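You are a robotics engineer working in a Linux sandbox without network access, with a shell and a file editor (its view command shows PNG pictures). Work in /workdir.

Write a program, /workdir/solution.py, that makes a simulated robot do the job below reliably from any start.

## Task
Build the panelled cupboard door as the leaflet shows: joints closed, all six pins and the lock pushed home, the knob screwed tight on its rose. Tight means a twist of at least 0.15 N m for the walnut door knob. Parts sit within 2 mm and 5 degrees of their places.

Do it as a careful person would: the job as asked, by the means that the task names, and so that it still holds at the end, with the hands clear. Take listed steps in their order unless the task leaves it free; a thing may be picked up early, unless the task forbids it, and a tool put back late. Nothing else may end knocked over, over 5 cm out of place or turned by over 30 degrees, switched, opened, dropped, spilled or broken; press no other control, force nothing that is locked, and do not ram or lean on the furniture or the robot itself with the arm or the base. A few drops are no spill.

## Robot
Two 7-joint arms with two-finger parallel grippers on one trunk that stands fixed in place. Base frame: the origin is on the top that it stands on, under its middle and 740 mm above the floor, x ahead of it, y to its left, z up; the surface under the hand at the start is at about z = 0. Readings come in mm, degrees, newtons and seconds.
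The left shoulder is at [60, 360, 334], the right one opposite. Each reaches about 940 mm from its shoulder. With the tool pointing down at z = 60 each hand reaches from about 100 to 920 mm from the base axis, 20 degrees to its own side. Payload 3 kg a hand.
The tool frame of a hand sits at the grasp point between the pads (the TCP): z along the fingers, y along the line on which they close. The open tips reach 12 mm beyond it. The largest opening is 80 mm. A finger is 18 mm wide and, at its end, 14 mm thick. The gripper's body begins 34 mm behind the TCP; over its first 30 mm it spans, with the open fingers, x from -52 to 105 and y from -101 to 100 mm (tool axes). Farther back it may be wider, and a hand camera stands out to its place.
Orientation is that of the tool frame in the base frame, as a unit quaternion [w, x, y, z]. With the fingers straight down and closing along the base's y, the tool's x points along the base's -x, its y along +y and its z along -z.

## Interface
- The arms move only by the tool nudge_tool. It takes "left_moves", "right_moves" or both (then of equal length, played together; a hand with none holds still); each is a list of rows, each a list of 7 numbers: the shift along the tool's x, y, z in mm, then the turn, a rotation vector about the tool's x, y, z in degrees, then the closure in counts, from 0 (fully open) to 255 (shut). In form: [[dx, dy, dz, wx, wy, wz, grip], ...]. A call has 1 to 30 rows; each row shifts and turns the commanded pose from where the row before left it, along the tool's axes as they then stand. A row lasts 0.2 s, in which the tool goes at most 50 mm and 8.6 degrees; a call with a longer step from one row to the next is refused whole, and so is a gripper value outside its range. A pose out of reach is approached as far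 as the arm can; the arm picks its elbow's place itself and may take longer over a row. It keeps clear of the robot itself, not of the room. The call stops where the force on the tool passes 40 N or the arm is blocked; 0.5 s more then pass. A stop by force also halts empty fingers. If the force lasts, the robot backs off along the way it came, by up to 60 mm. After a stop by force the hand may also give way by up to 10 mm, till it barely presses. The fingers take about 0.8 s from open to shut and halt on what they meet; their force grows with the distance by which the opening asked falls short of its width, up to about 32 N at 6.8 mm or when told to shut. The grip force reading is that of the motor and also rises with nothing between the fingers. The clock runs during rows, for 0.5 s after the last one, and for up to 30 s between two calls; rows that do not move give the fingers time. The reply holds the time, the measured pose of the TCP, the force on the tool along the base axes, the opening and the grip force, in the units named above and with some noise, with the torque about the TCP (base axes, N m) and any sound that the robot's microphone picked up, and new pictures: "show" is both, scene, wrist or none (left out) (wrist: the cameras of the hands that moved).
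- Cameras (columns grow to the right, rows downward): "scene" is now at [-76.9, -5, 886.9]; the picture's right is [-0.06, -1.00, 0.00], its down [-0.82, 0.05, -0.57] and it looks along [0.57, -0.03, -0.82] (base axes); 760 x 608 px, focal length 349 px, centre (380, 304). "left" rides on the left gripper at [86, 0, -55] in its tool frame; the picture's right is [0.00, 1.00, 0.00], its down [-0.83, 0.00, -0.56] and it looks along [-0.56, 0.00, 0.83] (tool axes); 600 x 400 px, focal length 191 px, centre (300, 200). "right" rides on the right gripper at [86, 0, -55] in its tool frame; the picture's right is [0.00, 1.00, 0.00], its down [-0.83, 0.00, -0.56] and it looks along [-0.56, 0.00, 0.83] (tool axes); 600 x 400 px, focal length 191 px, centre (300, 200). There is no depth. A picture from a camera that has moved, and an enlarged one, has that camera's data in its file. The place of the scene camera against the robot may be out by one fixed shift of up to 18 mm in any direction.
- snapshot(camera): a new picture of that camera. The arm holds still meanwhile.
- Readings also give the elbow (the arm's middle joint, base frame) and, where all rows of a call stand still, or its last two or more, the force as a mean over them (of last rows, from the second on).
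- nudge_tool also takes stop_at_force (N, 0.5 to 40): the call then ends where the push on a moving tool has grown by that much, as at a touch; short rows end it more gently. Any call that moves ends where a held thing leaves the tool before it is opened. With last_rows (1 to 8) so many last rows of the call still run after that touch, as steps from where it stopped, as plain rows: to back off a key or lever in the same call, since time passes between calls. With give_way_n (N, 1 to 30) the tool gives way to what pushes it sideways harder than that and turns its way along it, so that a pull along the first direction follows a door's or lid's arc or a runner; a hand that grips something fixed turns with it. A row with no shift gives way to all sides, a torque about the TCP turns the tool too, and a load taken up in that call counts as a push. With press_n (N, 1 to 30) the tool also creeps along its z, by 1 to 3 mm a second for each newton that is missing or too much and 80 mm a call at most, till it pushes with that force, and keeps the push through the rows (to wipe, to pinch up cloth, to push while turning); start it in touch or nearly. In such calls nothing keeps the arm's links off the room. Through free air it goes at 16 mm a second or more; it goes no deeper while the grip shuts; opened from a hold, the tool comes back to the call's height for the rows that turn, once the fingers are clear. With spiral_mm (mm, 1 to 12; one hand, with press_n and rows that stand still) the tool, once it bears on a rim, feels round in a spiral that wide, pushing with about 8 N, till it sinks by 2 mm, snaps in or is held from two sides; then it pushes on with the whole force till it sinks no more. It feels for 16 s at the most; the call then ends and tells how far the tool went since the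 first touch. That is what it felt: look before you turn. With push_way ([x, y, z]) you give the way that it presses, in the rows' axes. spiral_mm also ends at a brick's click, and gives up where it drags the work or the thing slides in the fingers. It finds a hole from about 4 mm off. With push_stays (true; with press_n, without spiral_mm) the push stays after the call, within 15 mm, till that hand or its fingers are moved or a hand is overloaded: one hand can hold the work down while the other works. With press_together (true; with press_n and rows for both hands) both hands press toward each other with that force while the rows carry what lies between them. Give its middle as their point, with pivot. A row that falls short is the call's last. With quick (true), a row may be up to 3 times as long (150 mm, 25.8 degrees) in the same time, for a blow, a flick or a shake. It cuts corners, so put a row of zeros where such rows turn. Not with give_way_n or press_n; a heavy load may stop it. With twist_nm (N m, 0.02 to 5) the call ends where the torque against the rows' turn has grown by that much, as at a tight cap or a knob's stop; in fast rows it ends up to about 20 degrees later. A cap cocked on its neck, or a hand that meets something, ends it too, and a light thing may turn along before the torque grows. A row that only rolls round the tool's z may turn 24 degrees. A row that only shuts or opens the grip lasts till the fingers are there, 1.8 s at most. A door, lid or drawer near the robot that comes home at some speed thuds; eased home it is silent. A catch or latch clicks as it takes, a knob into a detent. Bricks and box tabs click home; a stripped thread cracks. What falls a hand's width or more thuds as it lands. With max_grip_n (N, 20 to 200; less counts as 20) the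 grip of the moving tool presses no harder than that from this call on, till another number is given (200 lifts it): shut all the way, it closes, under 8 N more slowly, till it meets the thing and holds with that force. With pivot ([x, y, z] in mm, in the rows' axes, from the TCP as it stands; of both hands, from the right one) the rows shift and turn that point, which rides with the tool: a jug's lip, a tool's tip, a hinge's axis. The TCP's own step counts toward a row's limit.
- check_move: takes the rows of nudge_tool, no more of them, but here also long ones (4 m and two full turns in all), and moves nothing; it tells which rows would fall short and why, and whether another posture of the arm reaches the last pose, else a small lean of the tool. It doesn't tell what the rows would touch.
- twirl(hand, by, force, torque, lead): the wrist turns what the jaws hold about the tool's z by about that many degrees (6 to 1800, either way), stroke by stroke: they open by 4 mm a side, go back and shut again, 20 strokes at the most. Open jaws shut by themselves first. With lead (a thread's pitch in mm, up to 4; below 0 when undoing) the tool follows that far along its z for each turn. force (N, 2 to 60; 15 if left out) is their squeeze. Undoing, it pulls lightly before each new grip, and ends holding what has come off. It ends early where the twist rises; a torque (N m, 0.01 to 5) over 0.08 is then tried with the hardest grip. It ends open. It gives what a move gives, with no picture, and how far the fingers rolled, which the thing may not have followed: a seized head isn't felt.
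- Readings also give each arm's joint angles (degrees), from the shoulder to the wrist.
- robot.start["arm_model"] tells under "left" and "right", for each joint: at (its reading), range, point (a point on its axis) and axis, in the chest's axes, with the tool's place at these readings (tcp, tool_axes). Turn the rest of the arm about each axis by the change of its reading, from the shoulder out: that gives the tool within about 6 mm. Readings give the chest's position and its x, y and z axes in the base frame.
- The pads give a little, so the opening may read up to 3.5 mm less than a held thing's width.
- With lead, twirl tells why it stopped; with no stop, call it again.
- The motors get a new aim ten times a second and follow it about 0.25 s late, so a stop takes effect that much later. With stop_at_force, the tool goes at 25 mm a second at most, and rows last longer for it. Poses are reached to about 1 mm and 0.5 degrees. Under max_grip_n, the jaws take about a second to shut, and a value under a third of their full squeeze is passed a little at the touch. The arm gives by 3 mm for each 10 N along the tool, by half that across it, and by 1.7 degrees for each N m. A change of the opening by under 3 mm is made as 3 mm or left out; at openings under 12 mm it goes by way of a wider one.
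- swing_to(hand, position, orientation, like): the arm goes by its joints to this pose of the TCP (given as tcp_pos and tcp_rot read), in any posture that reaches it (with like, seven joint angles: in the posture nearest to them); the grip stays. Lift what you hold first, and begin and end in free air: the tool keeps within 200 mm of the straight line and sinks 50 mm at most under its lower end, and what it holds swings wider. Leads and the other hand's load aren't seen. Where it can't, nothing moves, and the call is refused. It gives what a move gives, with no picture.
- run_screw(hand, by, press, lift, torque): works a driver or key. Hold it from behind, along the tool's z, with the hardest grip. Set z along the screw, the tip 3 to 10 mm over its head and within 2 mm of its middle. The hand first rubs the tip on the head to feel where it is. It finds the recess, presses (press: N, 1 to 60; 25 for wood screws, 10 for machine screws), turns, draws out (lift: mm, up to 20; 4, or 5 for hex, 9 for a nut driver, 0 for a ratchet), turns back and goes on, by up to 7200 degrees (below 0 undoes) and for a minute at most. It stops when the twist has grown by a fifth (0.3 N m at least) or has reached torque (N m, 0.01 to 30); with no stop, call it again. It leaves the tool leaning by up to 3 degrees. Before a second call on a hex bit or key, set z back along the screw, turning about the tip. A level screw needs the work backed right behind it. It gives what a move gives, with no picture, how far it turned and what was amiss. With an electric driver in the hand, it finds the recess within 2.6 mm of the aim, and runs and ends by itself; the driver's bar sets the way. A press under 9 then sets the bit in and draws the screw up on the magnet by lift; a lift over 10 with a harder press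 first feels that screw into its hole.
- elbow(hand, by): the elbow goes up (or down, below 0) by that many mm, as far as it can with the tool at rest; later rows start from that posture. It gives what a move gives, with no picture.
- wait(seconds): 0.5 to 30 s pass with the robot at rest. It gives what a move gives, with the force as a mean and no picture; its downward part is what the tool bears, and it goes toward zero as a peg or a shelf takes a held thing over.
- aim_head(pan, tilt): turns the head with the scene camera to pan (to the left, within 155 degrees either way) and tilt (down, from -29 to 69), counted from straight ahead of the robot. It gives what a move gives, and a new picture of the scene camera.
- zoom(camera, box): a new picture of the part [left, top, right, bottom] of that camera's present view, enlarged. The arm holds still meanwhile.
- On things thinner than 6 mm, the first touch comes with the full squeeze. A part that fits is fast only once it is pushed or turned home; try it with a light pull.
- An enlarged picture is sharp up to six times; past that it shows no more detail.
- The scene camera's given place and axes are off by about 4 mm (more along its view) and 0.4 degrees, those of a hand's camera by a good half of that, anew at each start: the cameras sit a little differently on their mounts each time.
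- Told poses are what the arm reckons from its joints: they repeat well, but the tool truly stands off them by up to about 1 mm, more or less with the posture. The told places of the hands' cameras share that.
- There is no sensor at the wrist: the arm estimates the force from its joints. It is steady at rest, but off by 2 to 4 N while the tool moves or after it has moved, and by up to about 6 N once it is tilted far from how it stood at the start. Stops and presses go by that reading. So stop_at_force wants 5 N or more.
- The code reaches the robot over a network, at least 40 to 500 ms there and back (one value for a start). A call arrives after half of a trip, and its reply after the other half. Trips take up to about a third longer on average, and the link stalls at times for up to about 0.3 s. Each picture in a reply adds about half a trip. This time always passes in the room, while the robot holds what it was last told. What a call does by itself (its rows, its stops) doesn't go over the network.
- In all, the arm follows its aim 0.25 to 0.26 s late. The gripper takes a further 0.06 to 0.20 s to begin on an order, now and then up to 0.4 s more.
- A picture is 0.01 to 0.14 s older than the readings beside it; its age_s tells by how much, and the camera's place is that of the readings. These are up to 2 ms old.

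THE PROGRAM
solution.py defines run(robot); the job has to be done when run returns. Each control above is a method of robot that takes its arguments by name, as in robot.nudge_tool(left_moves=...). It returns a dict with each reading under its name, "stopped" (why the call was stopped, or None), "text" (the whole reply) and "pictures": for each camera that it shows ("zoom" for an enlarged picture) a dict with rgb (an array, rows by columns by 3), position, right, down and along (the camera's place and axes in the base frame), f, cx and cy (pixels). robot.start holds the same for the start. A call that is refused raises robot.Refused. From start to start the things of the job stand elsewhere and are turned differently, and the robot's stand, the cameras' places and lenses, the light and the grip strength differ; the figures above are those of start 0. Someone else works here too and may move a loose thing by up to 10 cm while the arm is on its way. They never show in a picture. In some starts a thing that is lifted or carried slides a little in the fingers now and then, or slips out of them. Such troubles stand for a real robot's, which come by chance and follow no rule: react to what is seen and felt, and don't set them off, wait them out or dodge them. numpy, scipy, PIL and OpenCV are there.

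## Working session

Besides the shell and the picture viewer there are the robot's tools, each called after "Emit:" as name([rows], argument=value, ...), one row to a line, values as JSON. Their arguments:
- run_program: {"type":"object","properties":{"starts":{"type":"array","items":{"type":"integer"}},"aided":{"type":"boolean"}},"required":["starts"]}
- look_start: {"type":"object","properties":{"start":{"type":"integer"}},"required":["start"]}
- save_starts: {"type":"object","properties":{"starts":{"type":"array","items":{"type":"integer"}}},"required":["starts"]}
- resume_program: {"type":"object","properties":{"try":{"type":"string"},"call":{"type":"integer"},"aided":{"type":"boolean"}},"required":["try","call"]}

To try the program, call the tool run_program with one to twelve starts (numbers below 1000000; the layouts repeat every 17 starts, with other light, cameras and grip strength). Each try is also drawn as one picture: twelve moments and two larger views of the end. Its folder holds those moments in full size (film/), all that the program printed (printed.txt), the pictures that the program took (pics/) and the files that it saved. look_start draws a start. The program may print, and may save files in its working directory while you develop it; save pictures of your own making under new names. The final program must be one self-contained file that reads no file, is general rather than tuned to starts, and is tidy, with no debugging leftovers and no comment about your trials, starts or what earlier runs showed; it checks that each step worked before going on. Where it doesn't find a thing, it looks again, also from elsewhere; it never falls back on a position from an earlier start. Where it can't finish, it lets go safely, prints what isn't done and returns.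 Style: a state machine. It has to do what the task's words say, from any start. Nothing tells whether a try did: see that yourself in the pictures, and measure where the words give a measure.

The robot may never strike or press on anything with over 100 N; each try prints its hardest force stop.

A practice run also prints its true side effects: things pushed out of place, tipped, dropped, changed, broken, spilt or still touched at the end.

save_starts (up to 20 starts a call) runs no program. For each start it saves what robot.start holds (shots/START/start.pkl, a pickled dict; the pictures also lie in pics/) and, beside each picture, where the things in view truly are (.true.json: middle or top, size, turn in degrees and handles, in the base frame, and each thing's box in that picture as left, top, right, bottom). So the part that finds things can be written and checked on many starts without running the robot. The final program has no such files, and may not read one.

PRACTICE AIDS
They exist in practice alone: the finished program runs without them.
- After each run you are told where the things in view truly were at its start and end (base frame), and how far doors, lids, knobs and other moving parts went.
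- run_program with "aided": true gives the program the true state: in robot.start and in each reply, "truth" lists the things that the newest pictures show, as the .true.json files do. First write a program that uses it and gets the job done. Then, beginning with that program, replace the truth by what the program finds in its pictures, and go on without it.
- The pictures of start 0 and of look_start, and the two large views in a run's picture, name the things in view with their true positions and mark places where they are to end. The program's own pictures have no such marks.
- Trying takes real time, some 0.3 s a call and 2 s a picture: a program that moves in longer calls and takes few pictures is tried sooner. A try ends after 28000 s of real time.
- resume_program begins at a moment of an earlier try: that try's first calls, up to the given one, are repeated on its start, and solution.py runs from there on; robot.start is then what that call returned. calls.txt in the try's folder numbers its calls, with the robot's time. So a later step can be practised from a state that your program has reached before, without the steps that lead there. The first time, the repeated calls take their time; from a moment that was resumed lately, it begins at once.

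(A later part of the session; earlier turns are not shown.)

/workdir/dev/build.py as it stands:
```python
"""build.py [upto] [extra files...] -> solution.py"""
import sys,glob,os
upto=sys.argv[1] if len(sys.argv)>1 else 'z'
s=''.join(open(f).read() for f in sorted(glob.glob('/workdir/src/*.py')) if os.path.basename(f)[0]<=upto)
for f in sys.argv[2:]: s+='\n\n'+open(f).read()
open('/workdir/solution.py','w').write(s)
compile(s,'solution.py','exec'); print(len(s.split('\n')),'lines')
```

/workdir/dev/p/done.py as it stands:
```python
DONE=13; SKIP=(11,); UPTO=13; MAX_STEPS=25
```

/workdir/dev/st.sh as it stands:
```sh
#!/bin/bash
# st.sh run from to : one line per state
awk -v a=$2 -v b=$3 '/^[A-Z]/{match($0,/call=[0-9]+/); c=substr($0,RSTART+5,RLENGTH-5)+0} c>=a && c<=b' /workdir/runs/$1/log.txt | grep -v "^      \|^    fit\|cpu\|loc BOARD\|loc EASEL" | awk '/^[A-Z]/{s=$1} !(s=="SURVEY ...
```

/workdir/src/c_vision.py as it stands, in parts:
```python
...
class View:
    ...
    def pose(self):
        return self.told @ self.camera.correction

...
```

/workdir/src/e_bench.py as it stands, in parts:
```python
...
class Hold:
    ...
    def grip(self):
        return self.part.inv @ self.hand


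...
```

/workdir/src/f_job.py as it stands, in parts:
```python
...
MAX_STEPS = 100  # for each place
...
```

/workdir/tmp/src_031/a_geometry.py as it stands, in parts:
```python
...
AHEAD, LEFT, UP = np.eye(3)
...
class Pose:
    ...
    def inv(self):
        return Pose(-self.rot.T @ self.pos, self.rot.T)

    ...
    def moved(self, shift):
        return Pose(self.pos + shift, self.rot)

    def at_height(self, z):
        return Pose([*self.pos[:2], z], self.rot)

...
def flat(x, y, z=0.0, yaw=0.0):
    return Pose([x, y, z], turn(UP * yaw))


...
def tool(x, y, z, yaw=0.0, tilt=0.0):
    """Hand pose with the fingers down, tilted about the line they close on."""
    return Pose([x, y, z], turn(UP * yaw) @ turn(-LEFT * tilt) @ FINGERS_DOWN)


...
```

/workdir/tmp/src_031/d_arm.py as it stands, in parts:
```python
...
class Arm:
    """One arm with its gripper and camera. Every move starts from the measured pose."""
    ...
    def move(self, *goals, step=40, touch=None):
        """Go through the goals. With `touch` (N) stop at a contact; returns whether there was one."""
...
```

```bash
cd /workdir && dev/st.sh 034_start1 38 155 260; ls runs | grep "02[2-3]"; dev/st.sh 023_start1 1080 1260 200 | head -30
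```

```text
EXAMINE pin 5 @39; true [195.3 -73.1] z[7.0, 19.0] y0 t90; true [195.3 -73.1] z[7.0, 19.0] y0 t90; loc PIN 0.82[213.9 -72.3 13.9 y179.5 t91]
MAKE_ROOM pin 5 @45; course right 0.95 grip [-8.2 -0. 28.8] -1 tilts [0, 1] w 8 goal [208.0 -113.0 13.0 y-45.0 t90]
EXAMINE pin 5 @48; true [195.3 -73.1] z[7.0, 19.0] y0 t90; true [195.3 -73.1] z[7.0, 19.0] y0 t90; loc PIN; loc PIN 0.82[214.0 -72.3 13.5 y179.6 t92]; course right 0.95 grip [-8.2 0. 28.8] -1 tilts [0, 2] w 8 goal [208.0 -113.0 13.0 y-45.0 t90]
GRASP pin 5 @55; grip [-8.2 0. 28.1] 91.7
CARRY pin 5 @61; true [219.5 -126. ] z[51.0, 62.0] y135 t90; grip [-8.2 0. 28.1] 91.7
SET_DOWN pin 5 @64
MAKE_ROOM pin 5 @73; true [123.8 32.5] z[28.0, 38.0] y-33 t90; true [123.8 32.5] z[28.0, 38.0] y-33 t90; loc PIN; loc PIN 0.84[139.7 24.2 32.9 y147.3 t89]
EXAMINE pin 5 @86; true [123.8 32.5] z[28.0, 38.0] y-33 t90; true [123.8 32.5] z[28.0, 38.0] y-33 t90; loc PIN; loc PIN 0.81[138.6 23.6 33.6 y147.3 t91]; course left 2.50 grip [-11. 0. 27.3] -33 tilts [31, 61] w 8 goal [118.0 84.0 25.0 y-150.0 t0]
GRASP pin 5 @93; grip [-11. 0. 27.2] 60.6
CARRY pin 5 @99; true [130.5 91.6] z[51.0, 76.0] y99 t59; true [130.5 91.6] z[51.0, 76.0] y99 t59; door moved [2.4 2.0 0.3 y-1.1 t0]; grip [-11.7 0.2 34.5] 60.6
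SET_DOWN pin 5 @103
INSPECT pin 5 @108; true [117.6 83.8] z[23.0, 57.0] y108 t0; door moved [-0.2 0.1 0.1 y-0.0 t0]; at [118.0 84.0 22.4 y-0.0 t0] 
PRESS pin 5 @112; SETBACK the pin 5 is stuck and has to come out again
RECOVER pin 5 @119
FIND_BOARD pin 5 @122; door moved [-2.1 -2.2 -0.4 y1.1 t0]
CLOSE_UP pin 5 @129; true [121.5 83.6] z[23.0, 57.0] y107 t0; door moved [0.0 0.4 -0.3 y0.0 t0]; closing at [127.3 0.1 9.8 y-1.4 t0]
MAKE_ROOM pin 5 @133; true [121.5 83.2] z[23.0, 57.0] y107 t0; true [121.5 83.2] z[23.0, 57.0] y107 t0; loc KNOB 0.90[163.4 20.0 9.3 y0.3 t1]; course left 2.50 grip [-11. 0. 27.3] -33 tilts [31, 61] w 8 goal [118.0 84.0 25.0 y-150.0 t0]
CLOSE_UP pin 5 @142; true [121.5 83.2] z[23.0, 57.0] y107 t0; door moved [-0.2 0.1 0.2 y0.0 t0]; closing at [127.2 0.1 9.9 y-1.4 t0]
FINISH pin 5 @146;
022_start1
023_start1
```

```bash
cd /workdir && cat dev/p/drop.py; grep -n "^[A-Z]" runs/032_start207/log.txt | grep "pin 1\|CLOSE_UP" | head -12
```

```text
def run(robot):
    rd=dict(robot.start); st=dict(robot.start)
    st['pictures']={s:robot.snapshot(camera=s)['pictures'][s] for s in('left','right')}
    class R:
        start=st; Refused=robot.Refused
        def __getattr__(s,n): return getattr(robot,n)
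    arm=Arm(R(),'left',rd)
    T=robot.snapshot(camera='scene')['truth']
    ro=[t for t in T if 'rose' in t['name']][0]; D=flat(*ro['centre'][:2],0,ro['yaw']-90)@flat(-233,-200)
    rng=np.random.default_rng(int(ro['centre'][0]))
    holes=[(x,y) for x in(6,118) for y in JOINT_YS]
    jobs=[(t,PIN,holes[i]) for i,t in enumerate(t for t in T if 'joint pin' in t['name'])]
    jobs+=[([t for t in T if k in t['name']][0],s,h) for k,s,h in(('lock',LOCK,(127,40)),('door knob',KNOB,(127,-47)),('rose',ROSE,(127,-47)))]
    for t,s,h in jobs:
        try:
            p=np.array([*t['centre'][:2],t['foot_top_z'][0]+GRIP_HEIGHT[s]]); top=54+GRIP_HEIGHT[s]
            arm.move(arm.pose.at_height(max(arm.pose.pos[2],110)),tool(*p[:2],110,D.yaw)); arm.grip(s.width+7)
            arm.move(tool(*p,D.yaw),step=10); arm.grip(0)
            arm.move(tool(*p[:2],top,D.yaw),step=20)
            rows=arm.rows([D@tool(*h,top,0)],20,8,1); k=int(rng.integers(0,len(rows)))
            for r in rows[k:]: r[6]=int(255*(1-(s.width+6)/80))
            arm.closure=rows[-1][6]
            arm.send(rows+[[0]*6+[arm.closure]]*3); print(t['name'][:9],k,len(rows),end='; ')
        except Exception as e: print(t['name'],str(e)[:50])
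    arm.move(arm.pose.moved(UP*50),arm.home); robot.wait(seconds=3)
    r=robot.zoom(camera='scene',box=[200,130,560,418]); from PIL import Image; Image.fromarray(r['pictures']['zoom']['rgb']).save('end.png')
    print()
    for t in robot.snapshot(camera='scene')['truth']:
        if any(k in t['name'] for k in('joint pin','lock','knob')): print(t['name'][:11],np.round(D.inv@np.array(t['centre'],float)),t['foot_top_z'],'y',t['yaw'],'t',t['tilt'])
535:CLOSE_UP pin 1 t=501 call=358
543:CHOOSE pin 1 t=507 call=362
547:EXAMINE pin 1 t=513 call=365
556:GRASP pin 1 t=519 call=372
562:CARRY pin 1 t=526 call=377
572:SET_DOWN pin 1 t=532 call=381
578:INSPECT pin 1 t=541 call=387
586:SURVEY pin 1 t=542 call=391
594:CHOOSE pin 1 t=548 call=395
596:CLOSE_UP pin 2 t=548 call=395
655:CLOSE_UP pin 3 t=586 call=429
714:CLOSE_UP pin 4 t=626 call=463
```

```bash
cd /workdir && cat > dev/p/gutter.py <<'EOF'
DONE=7; UPTO=13; MAX_STEPS=30
_run=run
def run(robot):
    rd=dict(robot.start); st=dict(robot.start)
    st['pictures']={s:robot.snapshot(camera=s)['pictures'][s] for s in('left','right')}
    class R:
        start=st; Refused=robot.Refused
        def __getattr__(s,n): return getattr(robot,n)
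    arm=Arm(R(),'left',rd); other=Arm(R(),'right',rd)
    other.move(other.pose.at_height(200),other.home)
    T=robot.snapshot(camera='scene')['truth']
    ro=[t for t in T if 'rose' in t['name']][0]; D=flat(*ro['centre'][:2],0,ro['yaw']-90)@flat(-233,-200)
    for t,(x,y,yaw) in zip([t for t in T if 'joint pin' in t['name']],((62,53,0),(62,-27,0),(25,-48,-90),(99,30,-90))):
        p=np.array([*t['centre'][:2],t['foot_top_z'][0]+34])
        arm.move(arm.pose.at_height(max(arm.pose.pos[2],110)),tool(*p[:2],110,D.yaw)); arm.grip(15)
        arm.move(tool(*p,D.yaw),step=10); arm.grip(0)
        arm.move(tool(*p[:2],100,D.yaw),step=20)
        h=D@tool(x,y,0,yaw,-50); h=h.moved(-h.axis*22*[1,1,0]+UP*(32+34*np.cos(np.radians(50))))
        arm.move(h.moved(UP*40),h,step=20); arm.grip(16); arm.move(h.moved(UP*60),step=20)
    arm.move(arm.home); rd.update(robot.wait(seconds=3))
    for t in robot.snapshot(camera='scene')['truth']:
        if 'joint pin' in t['name']: print(t['name'][:11],np.round(D.inv@np.array(t['centre'],float)),t['foot_top_z'],'y',t['yaw'],'t',t['tilt'])
EOF
python3 dev/build.py z dev/p/log.py dev/p/gutter.py
```

```text
1888 lines
```

Emit:
resume_program(try="032_start207", call=358, aided=true)

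```text
start 207: the program ran to its end; ended at 576 s after 39 calls; force stops 0; side effects: none; picture: runs/035_start207/film.png
truly, at the start (base frame, mm): top door rail middle [480.0, -317.0, 19.0], turned -87.0 degrees; narrow door rail middle [480.0, -240.0, 19.0], turned 88.0 degrees; wide door rail middle [556.0, -452.0, 19.0], turned -74.0 degrees; raised walnut panel middle [458.0, 145.0, 19.0], turned 93.0 degrees; raised walnut panel middle [458.0, 250.0, 19.0], turned 86.0 degrees; closing stile middle [640.0, -268.0, 25.0], turned -77.0 degrees; red joint pin middle [562.0, 125.0, 29.0], turned 90.0 degrees; red joint pin middle [562.0, 167.0, 29.0], turned 90.0 degrees; red joint pin middle [562.0, 209.0, 29.0], turned 90.0 degrees; red joint pin middle [604.0, 125.0, 29.0], turned 90.0 degrees; red joint pin middle [604.0, 167.0, 29.0], turned 90.0 degrees; red joint pin middle [604.0, 209.0, 29.0], turned 90.0 degrees; brass lock barrel middle [667.0, 322.0, 23.0], turned 173.0 degrees; brass knob rose middle [672.0, 145.0, 21.0], turned 90.0 degrees; walnut door knob middle [692.0, 86.0, 24.0], turned 111.0 degrees; cupboard door kit board middle [550.0, -55.0, 12.0], turned 90.0 degrees
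truly, at the end (base frame, mm): top door rail middle [501.0, -144.0, 19.0], turned 90.0 degrees; narrow door rail middle [501.0, -60.0, 19.0], turned 90.0 degrees; wide door rail middle [501.0, 29.0, 19.0], turned 90.0 degrees; raised walnut panel middle [500.0, -99.0, 19.0], turned 90.0 degrees; raised walnut panel middle [500.0, -19.0, 19.0], turned 90.0 degrees; closing stile middle [563.0, -55.0, 25.0], turned 90.0 degrees; red joint pin middle [510.0, -2.0, 32.0], turned 98.0 degrees; red joint pin middle [507.0, -79.0, 32.0], turned 94.0 degrees; red joint pin middle [465.0, -112.0, 33.0], turned -1.0 degrees; red joint pin middle [538.0, -32.0, 32.0], turned -6.0 degrees; red joint pin middle [604.0, 167.0, 29.0], turned 90.0 degrees; red joint pin middle [604.0, 209.0, 29.0], turned 90.0 degrees; brass lock barrel middle [667.0, 322.0, 23.0], turned 173.0 degrees; brass knob rose middle [672.0, 145.0, 21.0], turned 90.0 degrees; walnut door knob middle [692.0, 86.0, 24.0], turned 111.0 degrees
red joint p [71. 53. 32.] [26.0, 39.0] y 98.0 t 94
red joint p [ 68. -24.  32.] [26.0, 38.0] y 94.0 t 88
red joint p [ 26. -57.  33.] [28.0, 38.0] y -1.0 t 89
red joint p [99. 23. 32.] [25.0, 38.0] y -6.0 t 83
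red joint p [165. 222.  29.] [12.0, 46.0] y 90.0 t 0
red joint p [165. 264.  29.] [12.0, 46.0] y 90.0 t 0
```

```bash
cd /workdir && tail -2 runs/035_start207/calls.txt; echo 'DONE=7; UPTO=13; MAX_STEPS=40' > dev/p/done.py; python3 dev/build.py z dev/p/log.py dev/p/done.py
```

```text
396 576.0 s wait
397 576.1 s snapshot
1867 lines
```

Emit:
resume_program(try="035_start207", call=397, aided=true)

```text
start 207: the program ran to its end; ended at 969 s after 278 calls; force stops 0; side effects: none; picture: runs/036_start207/film.png
truly, at the start (base frame, mm): top door rail middle [480.0, -317.0, 19.0], turned -87.0 degrees; narrow door rail middle [480.0, -240.0, 19.0], turned 88.0 degrees; wide door rail middle [556.0, -452.0, 19.0], turned -74.0 degrees; raised walnut panel middle [458.0, 145.0, 19.0], turned 93.0 degrees; raised walnut panel middle [458.0, 250.0, 19.0], turned 86.0 degrees; closing stile middle [640.0, -268.0, 25.0], turned -77.0 degrees; red joint pin middle [562.0, 125.0, 29.0], turned 90.0 degrees; red joint pin middle [562.0, 167.0, 29.0], turned 90.0 degrees; red joint pin middle [562.0, 209.0, 29.0], turned 90.0 degrees; red joint pin middle [604.0, 125.0, 29.0], turned 90.0 degrees; red joint pin middle [604.0, 167.0, 29.0], turned 90.0 degrees; red joint pin middle [604.0, 209.0, 29.0], turned 90.0 degrees; brass lock barrel middle [667.0, 322.0, 23.0], turned 173.0 degrees; brass knob rose middle [672.0, 145.0, 21.0], turned 90.0 degrees; walnut door knob middle [692.0, 86.0, 24.0], turned 111.0 degrees; cupboard door kit board middle [550.0, -55.0, 12.0], turned 90.0 degrees
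truly, at the end (base frame, mm): top door rail middle [501.0, -144.0, 19.0], turned 90.0 degrees; narrow door rail middle [501.0, -60.0, 19.0], turned 90.0 degrees; wide door rail middle [501.0, 29.0, 19.0], turned 90.0 degrees; raised walnut panel middle [500.0, -99.0, 19.0], turned 90.0 degrees; raised walnut panel middle [500.0, -19.0, 19.0], turned 90.0 degrees; closing stile middle [563.0, -55.0, 25.0], turned 90.0 degrees; red joint pin middle [445.0, -60.0, 29.0], turned 11.0 degrees; red joint pin middle [557.0, -60.0, 29.0], turned -168.0 degrees; red joint pin middle [556.0, 29.0, 29.0], turned 124.0 degrees; red joint pin middle [557.0, -144.0, 29.0], turned -34.0 degrees; red joint pin middle [445.0, 29.0, 29.0], turned 60.0 degrees; red joint pin middle [445.0, -144.0, 29.0], turned 88.0 degrees; brass lock barrel middle [667.0, 322.0, 23.0], turned 173.0 degrees; brass knob rose middle [672.0, 145.0, 21.0], turned 90.0 degrees; walnut door knob middle [692.0, 86.0, 24.0], turned 111.0 degrees
The door is built.
real 317 cpu 67
```

```bash
cd /workdir && python3 dev/build.py z dev/p/log.py
```

```text
1864 lines
```

Emit:
run_program(starts=[205,206,214,215,216,217,218,219,220,221,222,223], aided=true)

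```text
start 205: the program ran to its end; ended at 1151 s after 721 calls; force stops 0; side effects: none; picture: runs/037_start205/film.png
truly, at the start (base frame, mm): top door rail middle [480.0, -217.0, 19.0], turned -87.0 degrees; narrow door rail middle [480.0, -140.0, 19.0], turned 88.0 degrees; wide door rail middle [479.0, -373.0, 19.0], turned -62.0 degrees; raised walnut panel middle [417.0, 249.0, 19.0], turned 111.0 degrees; raised walnut panel middle [458.0, 350.0, 19.0], turned 86.0 degrees; closing stile middle [629.0, 31.0, 25.0], turned -87.0 degrees; red joint pin middle [562.0, 225.0, 29.0], turned 90.0 degrees; red joint pin middle [562.0, 267.0, 29.0], turned 90.0 degrees; red joint pin middle [562.0, 309.0, 29.0], turned 90.0 degrees; red joint pin middle [604.0, 225.0, 29.0], turned 90.0 degrees; red joint pin middle [604.0, 267.0, 29.0], turned 90.0 degrees; red joint pin middle [604.0, 309.0, 29.0], turned 90.0 degrees; brass lock barrel middle [716.0, 175.0, 23.0], turned -89.0 degrees; brass knob rose middle [672.0, 245.0, 21.0], turned 90.0 degrees; walnut door knob middle [640.0, 444.0, 24.0], turned 173.0 degrees; hanging stile middle [439.0, 45.0, 19.0], turned 90.0 degrees
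truly, at the end (base frame, mm): top door rail middle [501.0, -44.0, 19.0], turned 90.0 degrees; narrow door rail middle [501.0, 40.0, 19.0], turned 90.0 degrees; wide door rail middle [501.0, 129.0, 19.0], turned 90.0 degrees; raised walnut panel middle [501.0, 81.0, 19.0], turned 91.0 degrees; raised walnut panel middle [500.0, 0.0, 19.0], turned 91.0 degrees; closing stile middle [563.0, 45.0, 25.0], turned 90.0 degrees; red joint pin middle [557.0, -44.0, 29.0], turned 57.0 degrees; red joint pin middle [445.0, 130.0, 29.0], turned 57.0 degrees; red joint pin middle [445.0, 40.0, 29.0], turned 56.0 degrees; red joint pin middle [557.0, 129.0, 29.0], turned 56.0 degrees; red joint pin middle [557.0, 40.0, 29.0], turned 57.0 degrees; red joint pin middle [445.0, -44.0, 29.0], turned 79.0 degrees; brass lock barrel middle [566.0, 85.0, 25.0], turned -90.0 degrees; brass knob rose middle [565.0, -2.0, 31.0], turned 92.0 degrees; walnut door knob middle [565.0, -2.0, 48.0], turned 117.0 degrees
The door is built.
GUIDE lower panel: the jaws did not close on the lowe @310 
real 1153 cpu 95

start 206: the program ran to its end; ended at 1095 s after 724 calls; force stops 0; side effects: none; picture: runs/037_start206/film.png
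truly, at the start (base frame, mm): top door rail middle [430.0, -267.0, 19.0], turned -87.0 degrees; narrow door rail middle [430.0, -190.0, 19.0], turned 88.0 degrees; wide door rail middle [351.0, -399.0, 19.0], turned 31.0 degrees; raised walnut panel middle [431.0, 198.0, 19.0], turned 64.0 degrees; raised walnut panel middle [365.0, 308.0, 19.0], turned -80.0 degrees; closing stile middle [578.0, -346.0, 25.0], turned 106.0 degrees; red joint pin middle [512.0, 175.0, 29.0], turned 90.0 degrees; red joint pin middle [512.0, 217.0, 29.0], turned 90.0 degrees; red joint pin middle [512.0, 259.0, 29.0], turned 90.0 degrees; red joint pin middle [554.0, 175.0, 29.0], turned 90.0 degrees; red joint pin middle [554.0, 217.0, 29.0], turned 90.0 degrees; red joint pin middle [554.0, 259.0, 29.0], turned 90.0 degrees; brass lock barrel middle [566.0, 312.0, 23.0], turned 3.0 degrees; brass knob rose middle [622.0, 195.0, 21.0], turned 90.0 degrees; walnut door knob middle [509.0, 413.0, 24.0], turned -90.0 degrees; cupboard door kit board middle [500.0, -5.0, 12.0], turned 90.0 degrees
truly, at the end (base frame, mm): top door rail middle [451.0, -93.0, 19.0], turned 90.0 degrees; narrow door rail middle [451.0, -9.0, 19.0], turned 90.0 degrees; wide door rail middle [451.0, 80.0, 19.0], turned 90.0 degrees; raised walnut panel middle [451.0, -49.0, 19.0], turned 91.0 degrees; raised walnut panel middle [450.0, 31.0, 19.0], turned -90.0 degrees; closing stile middle [513.0, -4.0, 25.0], turned 90.0 degrees; red joint pin middle [507.0, -93.0, 29.0], turned 56.0 degrees; red joint pin middle [507.0, -9.0, 29.0], turned 57.0 degrees; red joint pin middle [395.0, 80.0, 29.0], turned 56.0 degrees; red joint pin middle [395.0, -9.0, 29.0], turned 56.0 degrees; red joint pin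 middle [507.0, 80.0, 29.0], turned 56.0 degrees; red joint pin middle [395.0, -93.0, 29.0], turned 80.0 degrees; brass lock barrel middle [516.0, 36.0, 25.0], turned -89.0 degrees; brass knob rose middle [515.0, -51.0, 31.0], turned 64.0 degrees; walnut door knob middle [515.0, -51.0, 48.0], turned -146.0 degrees
The door is built.
GUIDE wide rail: the fingers met something on their @158 
INSPECT wide rail: the wide rail is not at its place @171 
real 1179 cpu 104

start 214: the program ran to its end; ended at 1170 s after 777 calls; force stops 0; side effects: none; picture: runs/037_start214/film.png
truly, at the start (base frame, mm): top door rail middle [430.0, -417.0, 19.0], turned -87.0 degrees; narrow door rail middle [430.0, -340.0, 19.0], turned 88.0 degrees; wide door rail middle [413.0, -527.0, 19.0], turned 109.0 degrees; raised walnut panel middle [408.0, 45.0, 19.0], turned 93.0 degrees; raised walnut panel middle [369.0, 150.0, 19.0], turned -125.0 degrees; closing stile middle [578.0, -280.0, 25.0], turned 94.0 degrees; red joint pin middle [512.0, 25.0, 29.0], turned 90.0 degrees; red joint pin middle [512.0, 67.0, 29.0], turned 90.0 degrees; red joint pin middle [512.0, 109.0, 29.0], turned 90.0 degrees; red joint pin middle [554.0, 25.0, 29.0], turned 90.0 degrees; red joint pin middle [554.0, 67.0, 29.0], turned 90.0 degrees; red joint pin middle [554.0, 109.0, 29.0], turned 90.0 degrees; brass lock barrel middle [463.0, 213.0, 23.0], turned 52.0 degrees; brass knob rose middle [622.0, 45.0, 21.0], turned 90.0 degrees; walnut door knob middle [521.0, 216.0, 24.0], turned -179.0 degrees; hanging stile middle [389.0, -155.0, 19.0], turned 90.0 degrees
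truly, at the end (base frame, mm): top door rail middle [451.0, -245.0, 19.0], turned 90.0 degrees; narrow door rail middle [451.0, -161.0, 19.0], turned 90.0 degrees; wide door rail middle [451.0, -72.0, 19.0], turned 90.0 degrees; raised walnut panel middle [452.0, -121.0, 19.0], turned 90.0 degrees; raised walnut panel middle [451.0, -201.0, 19.0], turned -91.0 degrees; closing stile middle [513.0, -156.0, 25.0], turned 90.0 degrees; red joint pin middle [395.0, -244.0, 29.0], turned 56.0 degrees; red joint pin middle [395.0, -71.0, 29.0], turned 78.0 degrees; red joint pin middle [507.0, -245.0, 29.0], turned 56.0 degrees; red joint pin middle [507.0, -160.0, 29.0], turned 101.0 degrees; red joint pin middle [395.0, -160.0, 29.0], turned 101.0 degrees; red joint pin middle [507.0, -72.0, 29.0], turned 80.0 degrees; brass lock barrel middle [516.0, -115.0, 25.0], turned 90.0 degrees; brass knob rose middle [515.0, -203.0, 31.0], turned 61.0 degrees; walnut door knob middle [515.0, -203.0, 48.0], turned 96.0 degrees; hanging stile middle [389.0, -155.0, 19.0], turned 90.0 degrees
The door is built.
EXAMINE top rail: a part is not where it was seen @113 
real 1304 cpu 112

start 215: the program ran to its end; ended at 1095 s after 757 calls; force stops 0; side effects: none; picture: runs/037_start215/film.png
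truly, at the start (base frame, mm): top door rail middle [480.0, -317.0, 19.0], turned -87.0 degrees; narrow door rail middle [501.0, -243.0, 19.0], turned 71.0 degrees; wide door rail middle [480.0, -494.0, 17.0], turned 72.0 degrees; raised walnut panel middle [481.0, 124.0, 19.0], turned 84.0 degrees; raised walnut panel middle [424.0, 264.0, 19.0], turned -152.0 degrees; closing stile middle [641.0, -42.0, 25.0], turned -121.0 degrees; red joint pin middle [562.0, 125.0, 29.0], turned 90.0 degrees; red joint pin middle [562.0, 167.0, 29.0], turned 90.0 degrees; red joint pin middle [562.0, 209.0, 29.0], turned 90.0 degrees; red joint pin middle [604.0, 125.0, 29.0], turned 90.0 degrees; red joint pin middle [604.0, 167.0, 29.0], turned 90.0 degrees; red joint pin middle [604.0, 209.0, 29.0], turned 90.0 degrees; brass lock barrel middle [714.0, 317.0, 23.0], turned 164.0 degrees; brass knob rose middle [672.0, 145.0, 21.0], turned 90.0 degrees; walnut door knob middle [706.0, 244.0, 24.0], turned 54.0 degrees; cupboard door kit board middle [550.0, -55.0, 12.0], turned 90.0 degrees
truly, at the end (base frame, mm): top door rail middle [501.0, -143.0, 19.0], turned 90.0 degrees; narrow door rail middle [501.0, -59.0, 19.0], turned 90.0 degrees; wide door rail middle [501.0, 30.0, 19.0], turned 90.0 degrees; raised walnut panel middle [500.0, -19.0, 19.0], turned 91.0 degrees; raised walnut panel middle [500.0, -99.0, 19.0], turned 91.0 degrees; closing stile middle [563.0, -54.0, 25.0], turned 90.0 degrees; red joint pin middle [556.0, 30.0, 29.0], turned 79.0 degrees; red joint pin middle [445.0, -60.0, 29.0], turned 59.0 degrees; red joint pin middle [445.0, -143.0, 29.0], turned 59.0 degrees; red joint pin middle [557.0, -143.0, 29.0], turned 56.0 degrees; red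 joint pin middle [557.0, -59.0, 29.0], turned 57.0 degrees; red joint pin middle [445.0, 30.0, 29.0], turned 97.0 degrees; brass lock barrel middle [566.0, -15.0, 25.0], turned 89.0 degrees; brass knob rose middle [564.0, -102.0, 31.0], turned 77.0 degrees; walnut door knob middle [565.0, -101.0, 48.0], turned 2.0 degrees
The door is built.
GRASP narrow rail: the jaws did not close on the part @48 
CARRY rose: the held thing left the tool; the  @606 
real 1226 cpu 116

start 216: the program ran to its end; ended at 1254 s after 789 calls; force stops 0; side effects: none; picture: runs/037_start216/film.png
truly, at the start (base frame, mm): top door rail middle [423.0, -379.0, 19.0], turned 92.0 degrees; narrow door rail middle [480.0, -290.0, 19.0], turned 88.0 degrees; wide door rail middle [445.0, -535.0, 19.0], turned 13.0 degrees; raised walnut panel middle [462.0, 120.0, 19.0], turned -85.0 degrees; raised walnut panel middle [458.0, 200.0, 19.0], turned 86.0 degrees; closing stile middle [630.0, -174.0, 25.0], turned -168.0 degrees; red joint pin middle [562.0, 75.0, 29.0], turned 90.0 degrees; red joint pin middle [562.0, 117.0, 29.0], turned 90.0 degrees; red joint pin middle [562.0, 159.0, 29.0], turned 90.0 degrees; red joint pin middle [604.0, 75.0, 29.0], turned 90.0 degrees; red joint pin middle [604.0, 117.0, 29.0], turned 90.0 degrees; red joint pin middle [604.0, 159.0, 29.0], turned 90.0 degrees; brass lock barrel middle [600.0, 298.0, 23.0], turned -6.0 degrees; brass knob rose middle [672.0, 95.0, 21.0], turned 90.0 degrees; walnut door knob middle [662.0, 148.0, 24.0], turned 117.0 degrees; cupboard door kit board middle [550.0, -105.0, 12.0], turned 90.0 degrees
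truly, at the end (base frame, mm): top door rail middle [502.0, -194.0, 19.0], turned 90.0 degrees; narrow door rail middle [501.0, -110.0, 19.0], turned 90.0 degrees; wide door rail middle [501.0, -21.0, 19.0], turned 90.0 degrees; raised walnut panel middle [501.0, -70.0, 19.0], turned -89.0 degrees; raised walnut panel middle [501.0, -149.0, 19.0], turned 91.0 degrees; closing stile middle [563.0, -105.0, 25.0], turned 90.0 degrees; red joint pin middle [557.0, -194.0, 29.0], turned 57.0 degrees; red joint pin middle [557.0, -110.0, 29.0], turned 56.0 degrees; red joint pin middle [446.0, -194.0, 29.0], turned 57.0 degrees; red joint pin middle [557.0, -21.0, 29.0], turned 79.0 degrees; red joint pin middle [445.0, -110.0, 29.0], turned 79.0 degrees; red joint pin middle [445.0, -21.0, 29.0], turned 80.0 degrees; brass lock barrel middle [566.0, -65.0, 25.0], turned -90.0 degrees; brass knob rose middle [566.0, -152.0, 31.0], turned 120.0 degrees; walnut door knob middle [565.0, -152.0, 48.0], turned 62.0 degrees
The door is built.
GUIDE wide rail: the jaws did not close on the wide @180 
INSPECT wide rail: the wide rail is not at its place @195 
CARRY lock: the held thing left the tool; the  @681 
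real 1282 cpu 101

start 217: the program ran to its end; ended at 1363 s after 955 calls; force stops 0; side effects: none; picture: runs/037_start217/film.png
truly, at the start (base frame, mm): top door rail middle [480.0, -217.0, 19.0], turned -87.0 degrees; narrow door rail middle [480.0, -140.0, 19.0], turned 88.0 degrees; wide door rail middle [453.0, -347.0, 19.0], turned -30.0 degrees; raised walnut panel middle [458.0, 245.0, 19.0], turned 93.0 degrees; raised walnut panel middle [458.0, 350.0, 19.0], turned 86.0 degrees; closing stile middle [656.0, -104.0, 25.0], turned 91.0 degrees; red joint pin middle [562.0, 225.0, 29.0], turned 90.0 degrees; red joint pin middle [562.0, 267.0, 29.0], turned 90.0 degrees; red joint pin middle [562.0, 309.0, 29.0], turned 90.0 degrees; red joint pin middle [604.0, 225.0, 29.0], turned 90.0 degrees; red joint pin middle [604.0, 267.0, 29.0], turned 90.0 degrees; red joint pin middle [604.0, 309.0, 29.0], turned 90.0 degrees; brass lock barrel middle [580.0, 463.0, 23.0], turned -90.0 degrees; brass knob rose middle [672.0, 245.0, 21.0], turned 90.0 degrees; walnut door knob middle [709.0, 175.0, 24.0], turned -55.0 degrees; cupboard door kit board middle [550.0, 45.0, 12.0], turned 90.0 degrees
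truly, at the end (base frame, mm): top door rail middle [500.0, -43.0, 19.0], turned 90.0 degrees; narrow door rail middle [500.0, 41.0, 19.0], turned 90.0 degrees; wide door rail middle [499.0, 130.0, 19.0], turned 90.0 degrees; raised walnut panel middle [500.0, 81.0, 19.0], turned 91.0 degrees; raised walnut panel middle [500.0, 1.0, 19.0], turned 91.0 degrees; closing stile middle [562.0, 46.0, 25.0], turned 90.0 degrees; red joint pin middle [444.0, 129.0, 29.0], turned 56.0 degrees; red joint pin middle [556.0, -44.0, 29.0], turned 56.0 degrees; red joint pin middle [444.0, -43.0, 29.0], turned 57.0 degrees; red joint pin middle [555.0, 40.0, 29.0], turned 57.0 degrees; red joint pin middle [444.0, 41.0, 29.0], turned 57.0 degrees; red joint pin middle [555.0, 129.0, 29.0], turned 57.0 degrees; brass lock barrel middle [564.0, 85.0, 25.0], turned -89.0 degrees; brass knob rose middle [564.0, -1.0, 31.0], turned 90.0 degrees; walnut door knob middle [564.0, -1.0, 48.0], turned -81.0 degrees
The door is built.
real 1314 cpu 92

start 218: the program ran to its end; ended at 962 s after 665 calls; force stops 0; side effects: none; picture: runs/037_start218/film.png
truly, at the start (base frame, mm): top door rail middle [480.0, -267.0, 19.0], turned -87.0 degrees; narrow door rail middle [480.0, -190.0, 19.0], turned 88.0 degrees; wide door rail middle [440.0, -392.0, 19.0], turned 18.0 degrees; raised walnut panel middle [485.0, 194.0, 19.0], turned 97.0 degrees; raised walnut panel middle [410.0, 295.0, 19.0], turned 120.0 degrees; closing stile middle [655.0, -336.0, 25.0], turned 67.0 degrees; red joint pin middle [562.0, 175.0, 29.0], turned 90.0 degrees; red joint pin middle [562.0, 217.0, 29.0], turned 90.0 degrees; red joint pin middle [562.0, 259.0, 29.0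], turned 90.0 degrees; red joint pin middle [604.0, 175.0, 29.0], turned 90.0 degrees; red joint pin middle [604.0, 217.0, 29.0], turned 90.0 degrees; red joint pin middle [604.0, 259.0, 29.0], turned 90.0 degrees; brass lock barrel middle [550.0, 406.0, 23.0], turned -121.0 degrees; brass knob rose middle [672.0, 195.0, 21.0], turned 90.0 degrees; walnut door knob middle [581.0, 322.0, 24.0], turned -66.0 degrees; cupboard door kit board middle [550.0, -5.0, 12.0], turned 90.0 degrees
truly, at the end (base frame, mm): top door rail middle [501.0, -93.0, 19.0], turned 90.0 degrees; narrow door rail middle [501.0, -9.0, 19.0], turned 90.0 degrees; wide door rail middle [501.0, 80.0, 19.0], turned 90.0 degrees; raised walnut panel middle [501.0, 31.0, 19.0], turned 91.0 degrees; raised walnut panel middle [501.0, -49.0, 19.0], turned 91.0 degrees; closing stile middle [563.0, -4.0, 25.0], turned 90.0 degrees; red joint pin middle [445.0, -94.0, 29.0], turned 101.0 degrees; red joint pin middle [557.0, -93.0, 29.0], turned 57.0 degrees; red joint pin middle [445.0, 79.0, 29.0], turned 79.0 degrees; red joint pin middle [445.0, -10.0, 29.0], turned 56.0 degrees; red joint pin middle [557.0, -9.0, 29.0], turned 57.0 degrees; red joint pin middle [557.0, 80.0, 29.0], turned 57.0 degrees; brass lock barrel middle [566.0, 36.0, 25.0], turned -90.0 degrees; brass knob rose middle [565.0, -51.0, 31.0], turned 91.0 degrees; walnut door knob middle [565.0, -51.0, 48.0], turned -121.0 degrees
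The door is built.
real 965 cpu 87

start 219: the program ran to its end; ended at 1106 s after 813 calls; force stops 0; side effects: none; picture: runs/037_start219/film.png
truly, at the start (base frame, mm): top door rail middle [480.0, -417.0, 19.0], turned -87.0 degrees; narrow door rail middle [480.0, -340.0, 19.0], turned 88.0 degrees; wide door rail middle [422.0, -548.0, 19.0], turned 4.0 degrees; raised walnut panel middle [509.0, 40.0, 19.0], turned -172.0 degrees; raised walnut panel middle [458.0, 150.0, 19.0], turned 86.0 degrees; closing stile middle [598.0, -506.0, 25.0], turned -95.0 degrees; red joint pin middle [562.0, 25.0, 29.0], turned 90.0 degrees; red joint pin middle [562.0, 67.0, 29.0], turned 90.0 degrees; red joint pin middle [562.0, 109.0, 29.0], turned 90.0 degrees; red joint pin middle [604.0, 25.0, 29.0], turned 90.0 degrees; red joint pin middle [604.0, 67.0, 29.0], turned 90.0 degrees; red joint pin middle [604.0, 109.0, 29.0], turned 90.0 degrees; brass lock barrel middle [666.0, -143.0, 23.0], turned 156.0 degrees; brass knob rose middle [672.0, 45.0, 21.0], turned 90.0 degrees; walnut door knob middle [607.0, 171.0, 24.0], turned 103.0 degrees; cupboard door kit board middle [550.0, -155.0, 12.0], turned 90.0 degrees
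truly, at the end (base frame, mm): top door rail middle [501.0, -245.0, 19.0], turned 90.0 degrees; narrow door rail middle [501.0, -161.0, 19.0], turned 90.0 degrees; wide door rail middle [501.0, -72.0, 19.0], turned 90.0 degrees; raised walnut panel middle [501.0, -121.0, 19.0], turned 90.0 degrees; raised walnut panel middle [501.0, -201.0, 19.0], turned 89.0 degrees; closing stile middle [563.0, -155.0, 25.0], turned 90.0 degrees; red joint pin middle [557.0, -245.0, 29.0], turned 56.0 degrees; red joint pin middle [557.0, -71.0, 29.0], turned 56.0 degrees; red joint pin middle [445.0, -71.0, 29.0], turned 100.0 degrees; red joint pin middle [445.0, -244.0, 29.0], turned 58.0 degrees; red joint pin middle [557.0, -160.0, 29.0], turned 57.0 degrees; red joint pin middle [445.0, -160.0, 29.0], turned 57.0 degrees; brass lock barrel middle [566.0, -115.0, 25.0], turned -90.0 degrees; brass knob rose middle [565.0, -202.0, 31.0], turned 60.0 degrees; walnut door knob middle [565.0, -202.0, 48.0], turned 46.0 degrees; hanging stile middle [439.0, -155.0, 19.0], turned 90.0 degrees
The door is built.
CARRY wide rail: the held thing left the tool; the  @145 
GRASP upper panel: the fingers met something on their @234 
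CARRY pin 5: the held thing left the tool; the  @584 
CARRY lock: the held thing left the tool; the  @706 
real 1216 cpu 108

start 220: the program ran to its end; ended at 1066 s after 710 calls; force stops 0; side effects: none; picture: runs/037_start220/film.png
truly, at the start (base frame, mm): top door rail middle [430.0, -267.0, 19.0], turned -87.0 degrees; narrow door rail middle [395.0, -191.0, 19.0], turned 90.0 degrees; wide door rail middle [375.0, -394.0, 19.0], turned -64.0 degrees; raised walnut panel middle [408.0, 195.0, 19.0], turned 93.0 degrees; raised walnut panel middle [438.0, 304.0, 19.0], turned -43.0 degrees; closing stile middle [594.0, -236.0, 25.0], turned 128.0 degrees; red joint pin middle [512.0, 175.0, 29.0], turned 90.0 degrees; red joint pin middle [512.0, 217.0, 29.0], turned 90.0 degrees; red joint pin middle [512.0, 259.0, 29.0], turned 90.0 degrees; red joint pin middle [554.0, 175.0, 29.0], turned 90.0 degrees; red joint pin middle [554.0, 217.0, 29.0], turned 90.0 degrees; red joint pin middle [554.0, 259.0, 29.0], turned 90.0 degrees; brass lock barrel middle [524.0, 365.0, 23.0], turned 169.0 degrees; brass knob rose middle [622.0, 195.0, 21.0], turned 90.0 degrees; walnut door knob middle [613.0, 93.0, 24.0], turned 155.0 degrees; cupboard door kit board middle [500.0, -5.0, 12.0], turned 90.0 degrees
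truly, at the end (base frame, mm): top door rail middle [451.0, -94.0, 19.0], turned 90.0 degrees; narrow door rail middle [451.0, -10.0, 19.0], turned 90.0 degrees; wide door rail middle [451.0, 79.0, 19.0], turned 90.0 degrees; raised walnut panel middle [451.0, 30.0, 19.0], turned 91.0 degrees; raised walnut panel middle [451.0, -49.0, 19.0], turned -90.0 degrees; closing stile middle [513.0, -5.0, 25.0], turned 90.0 degrees; red joint pin middle [395.0, -10.0, 29.0], turned 85.0 degrees; red joint pin middle [506.0, -94.0, 29.0], turned 56.0 degrees; red joint pin middle [395.0, -94.0, 29.0], turned 79.0 degrees; red joint pin middle [506.0, 79.0, 29.0], turned 101.0 degrees; red joint pin middle [395.0, 79.0, 29.0], turned 78.0 degrees; red joint pin middle [506.0, -10.0, 29.0], turned 79.0 degrees; brass lock barrel middle [515.0, 35.0, 25.0], turned 90.0 degrees; brass knob rose middle [514.0, -52.0, 31.0], turned 86.0 degrees; walnut door knob middle [515.0, -52.0, 48.0], turned 81.0 degrees
The door is built.
real 1133 cpu 100

start 221: the program ran to its end; ended at 1032 s after 716 calls; force stops 0; side effects: none; picture: runs/037_start221/film.png
truly, at the start (base frame, mm): top door rail middle [480.0, -217.0, 19.0], turned -87.0 degrees; narrow door rail middle [480.0, -140.0, 19.0], turned 88.0 degrees; wide door rail middle [425.0, -343.0, 19.0], turned -169.0 degrees; raised walnut panel middle [423.0, 252.0, 19.0], turned -67.0 degrees; raised walnut panel middle [509.0, 362.0, 19.0], turned 82.0 degrees; closing stile middle [662.0, -324.0, 25.0], turned 62.0 degrees; red joint pin middle [562.0, 225.0, 29.0], turned 90.0 degrees; red joint pin middle [562.0, 267.0, 29.0], turned 90.0 degrees; red joint pin middle [562.0, 309.0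, 29.0], turned 90.0 degrees; red joint pin middle [604.0, 225.0, 29.0], turned 90.0 degrees; red joint pin middle [604.0, 267.0, 29.0], turned 90.0 degrees; red joint pin middle [604.0, 309.0, 29.0], turned 90.0 degrees; brass lock barrel middle [729.0, 204.0, 14.0], turned -127.0 degrees; brass knob rose middle [672.0, 245.0, 21.0], turned 90.0 degrees; walnut door knob middle [669.0, 426.0, 24.0], turned 119.0 degrees; cupboard door kit board middle [550.0, 45.0, 12.0], turned 90.0 degrees
truly, at the end (base frame, mm): top door rail middle [501.0, -44.0, 19.0], turned 90.0 degrees; narrow door rail middle [501.0, 40.0, 19.0], turned 90.0 degrees; wide door rail middle [501.0, 129.0, 19.0], turned 90.0 degrees; raised walnut panel middle [501.0, 80.0, 19.0], turned -89.0 degrees; raised walnut panel middle [501.0, 0.0, 19.0], turned 91.0 degrees; closing stile middle [563.0, 45.0, 25.0], turned 90.0 degrees; red joint pin middle [445.0, 129.0, 29.0], turned 56.0 degrees; red joint pin middle [557.0, -44.0, 29.0], turned 56.0 degrees; red joint pin middle [445.0, 40.0, 29.0], turned 58.0 degrees; red joint pin middle [445.0, -44.0, 29.0], turned 83.0 degrees; red joint pin middle [557.0, 40.0, 29.0], turned 57.0 degrees; red joint pin middle [556.0, 129.0, 29.0], turned 57.0 degrees; brass lock barrel middle [566.0, 85.0, 25.0], turned -91.0 degrees; brass knob rose middle [564.0, -3.0, 31.0], turned 88.0 degrees; walnut door knob middle [565.0, -2.0, 48.0], turned 66.0 degrees
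The door is built.
real 1040 cpu 89

start 222: the program ran to its end; ended at 1050 s after 683 calls; force stops 0; side effects: none; picture: runs/037_start222/film.png
truly, at the start (base frame, mm): top door rail middle [480.0, -217.0, 19.0], turned -87.0 degrees; narrow door rail middle [480.0, -140.0, 19.0], turned 88.0 degrees; wide door rail middle [479.0, -373.0, 19.0], turned -62.0 degrees; raised walnut panel middle [417.0, 249.0, 19.0], turned 111.0 degrees; raised walnut panel middle [458.0, 350.0, 19.0], turned 86.0 degrees; closing stile middle [629.0, 31.0, 25.0], turned -87.0 degrees; red joint pin middle [562.0, 225.0, 29.0], turned 90.0 degrees; red joint pin middle [562.0, 267.0, 29.0], turned 90.0 degrees; red joint pin middle [562.0, 309.0, 29.0], turned 90.0 degrees; red joint pin middle [604.0, 225.0, 29.0], turned 90.0 degrees; red joint pin middle [604.0, 267.0, 29.0], turned 90.0 degrees; red joint pin middle [604.0, 309.0, 29.0], turned 90.0 degrees; brass lock barrel middle [716.0, 175.0, 23.0], turned -89.0 degrees; brass knob rose middle [672.0, 245.0, 21.0], turned 90.0 degrees; walnut door knob middle [640.0, 444.0, 24.0], turned 173.0 degrees; cupboard door kit board middle [550.0, 45.0, 12.0], turned 90.0 degrees
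truly, at the end (base frame, mm): top door rail middle [501.0, -44.0, 19.0], turned 90.0 degrees; narrow door rail middle [501.0, 40.0, 19.0], turned 90.0 degrees; wide door rail middle [501.0, 129.0, 19.0], turned 90.0 degrees; raised walnut panel middle [501.0, 80.0, 19.0], turned 90.0 degrees; raised walnut panel middle [500.0, 0.0, 19.0], turned 90.0 degrees; closing stile middle [563.0, 45.0, 25.0], turned 90.0 degrees; red joint pin middle [445.0, -44.0, 29.0], turned 56.0 degrees; red joint pin middle [556.0, -44.0, 29.0], turned 57.0 degrees; red joint pin middle [445.0, 40.0, 29.0], turned 56.0 degrees; red joint pin middle [445.0, 129.0, 29.0], turned 56.0 degrees; red joint pin middle [556.0, 129.0, 29.0], turned 56.0 degrees; red joint pin middle [556.0, 40.0, 29.0], turned 57.0 degrees; brass lock barrel middle [565.0, 85.0, 25.0], turned -90.0 degrees; brass knob rose middle [565.0, -2.0, 31.0], turned 91.0 degrees; walnut door knob middle [565.0, -2.0, 48.0], turned 115.0 degrees
The door is built.
real 1112 cpu 91

start 223: the program ran to its end; ended at 1102 s after 796 calls; force stops 0; side effects: none; picture: runs/037_start223/film.png
truly, at the start (base frame, mm): top door rail middle [430.0, -267.0, 19.0], turned -87.0 degrees; narrow door rail middle [430.0, -190.0, 19.0], turned 88.0 degrees; wide door rail middle [351.0, -399.0, 19.0], turned 31.0 degrees; raised walnut panel middle [431.0, 198.0, 19.0], turned 64.0 degrees; raised walnut panel middle [365.0, 308.0, 19.0], turned -80.0 degrees; closing stile middle [578.0, -346.0, 25.0], turned 106.0 degrees; red joint pin middle [512.0, 175.0, 29.0], turned 90.0 degrees; red joint pin middle [512.0, 217.0, 29.0], turned 90.0 degrees; red joint pin middle [512.0, 259.0,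 29.0], turned 90.0 degrees; red joint pin middle [554.0, 175.0, 29.0], turned 90.0 degrees; red joint pin middle [554.0, 217.0, 29.0], turned 90.0 degrees; red joint pin middle [554.0, 259.0, 29.0], turned 90.0 degrees; brass lock barrel middle [566.0, 312.0, 23.0], turned 3.0 degrees; brass knob rose middle [622.0, 195.0, 21.0], turned 90.0 degrees; walnut door knob middle [509.0, 413.0, 24.0], turned -90.0 degrees; cupboard door kit board middle [500.0, -5.0, 12.0], turned 90.0 degrees
truly, at the end (base frame, mm): top door rail middle [451.0, -93.0, 19.0], turned 90.0 degrees; narrow door rail middle [451.0, -9.0, 19.0], turned 90.0 degrees; wide door rail middle [451.0, 80.0, 19.0], turned 90.0 degrees; raised walnut panel middle [452.0, -49.0, 19.0], turned 90.0 degrees; raised walnut panel middle [451.0, 31.0, 19.0], turned -90.0 degrees; closing stile middle [513.0, -4.0, 25.0], turned 90.0 degrees; red joint pin middle [506.0, -93.0, 29.0], turned 101.0 degrees; red joint pin middle [395.0, -10.0, 29.0], turned 79.0 degrees; red joint pin middle [395.0, 79.0, 29.0], turned 79.0 degrees; red joint pin middle [395.0, -94.0, 29.0], turned 79.0 degrees; red joint pin middle [506.0, -9.0, 29.0], turned 56.0 degrees; red joint pin middle [506.0, 80.0, 29.0], turned 101.0 degrees; brass lock barrel middle [516.0, 36.0, 25.0], turned -90.0 degrees; brass knob rose middle [515.0, -51.0, 31.0], turned 92.0 degrees; walnut door knob middle [515.0, -51.0, 48.0], turned -177.0 degrees
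The door is built.
CARRY upper panel: the held thing left the tool; the  @207 
PUSH closing stile: the fingers met something on their @351 
INSPECT closing stile: the closing stile is not at its pl @365 
CARRY closing stile: the held thing left the tool; the  @388 
real 1169 cpu 105
```

```bash
cd /workdir; cat > dev/cnt.sh <<'EOF'
#!/bin/bash
# states that took many calls or came up often
for d in /workdir/runs/$1*; do awk -v n=${d##*_start} '/^[A-Z]/{match($0,/call=[0-9]+/); c=substr($0,RSTART+5,RLENGTH-5)+0; if(s!="" && c-p>17 && s!~/^CALIB/ && s!~/^EXAMINE (top|wide)/) o=o" ["s" "c-p"@"p"]"; s=$0; sub(/ t=.*/,"",s); p=c; k[s]++} END{for(x in k) if(k[x]>2 && x!~/^(SURVEY|CHOOSE|INSPECT|FIND_B|RECOVER|EXAMINE|GRASP|CARRY|SET_D)/) o=o" {"x" x"k[x]"}"; print n":"o}' $d/log.txt; done
EOF
chmod +x dev/cnt.sh; dev/cnt.sh 037; grep -h "splay" runs/037*/log.txt | tr -d '\n' | sed 's/np.float64//g; s/splay//g; s/[() ]//g'
```

```text
205:
206:
214: {PRESS lock x7}
215:
216: {GUIDE wide rail x3}
217: {LINE_UP closing stile x22} {PUSH closing stile x22}
218:
219:
220:
221:
222:
223:
[0.3,-0.3][0.2,0.3][-0.2,-0.3][-0.5,1.5][0.1,-0.8][0.2,-0.7][1.7,0.6][-0.8,0.5][-1.6,0.6][-1.9,0.6][-1.9,0.6][-2.2,1.2][-2.0,0.9][-2.1,0.9][-2.1,0.8][-2.1,1.3][-2.4,-0.1][-2.3,-0.1][-2.2,-0.2][-2.1,-0.2][-2.1,-0.2][-2.1,-0.2][-2.1,-0.2][-2.0,-0.1][-2.1,-0.1][-2.0,-0.1][-1.9,-0.2][-1.6,1.1][-0.2,-0.2][-1.4,0.6][0.6,-0.1][0.3,-0.3][0.5,-0.5][-0.4,0.9][1.1,0.4][0.3,0.4]
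```

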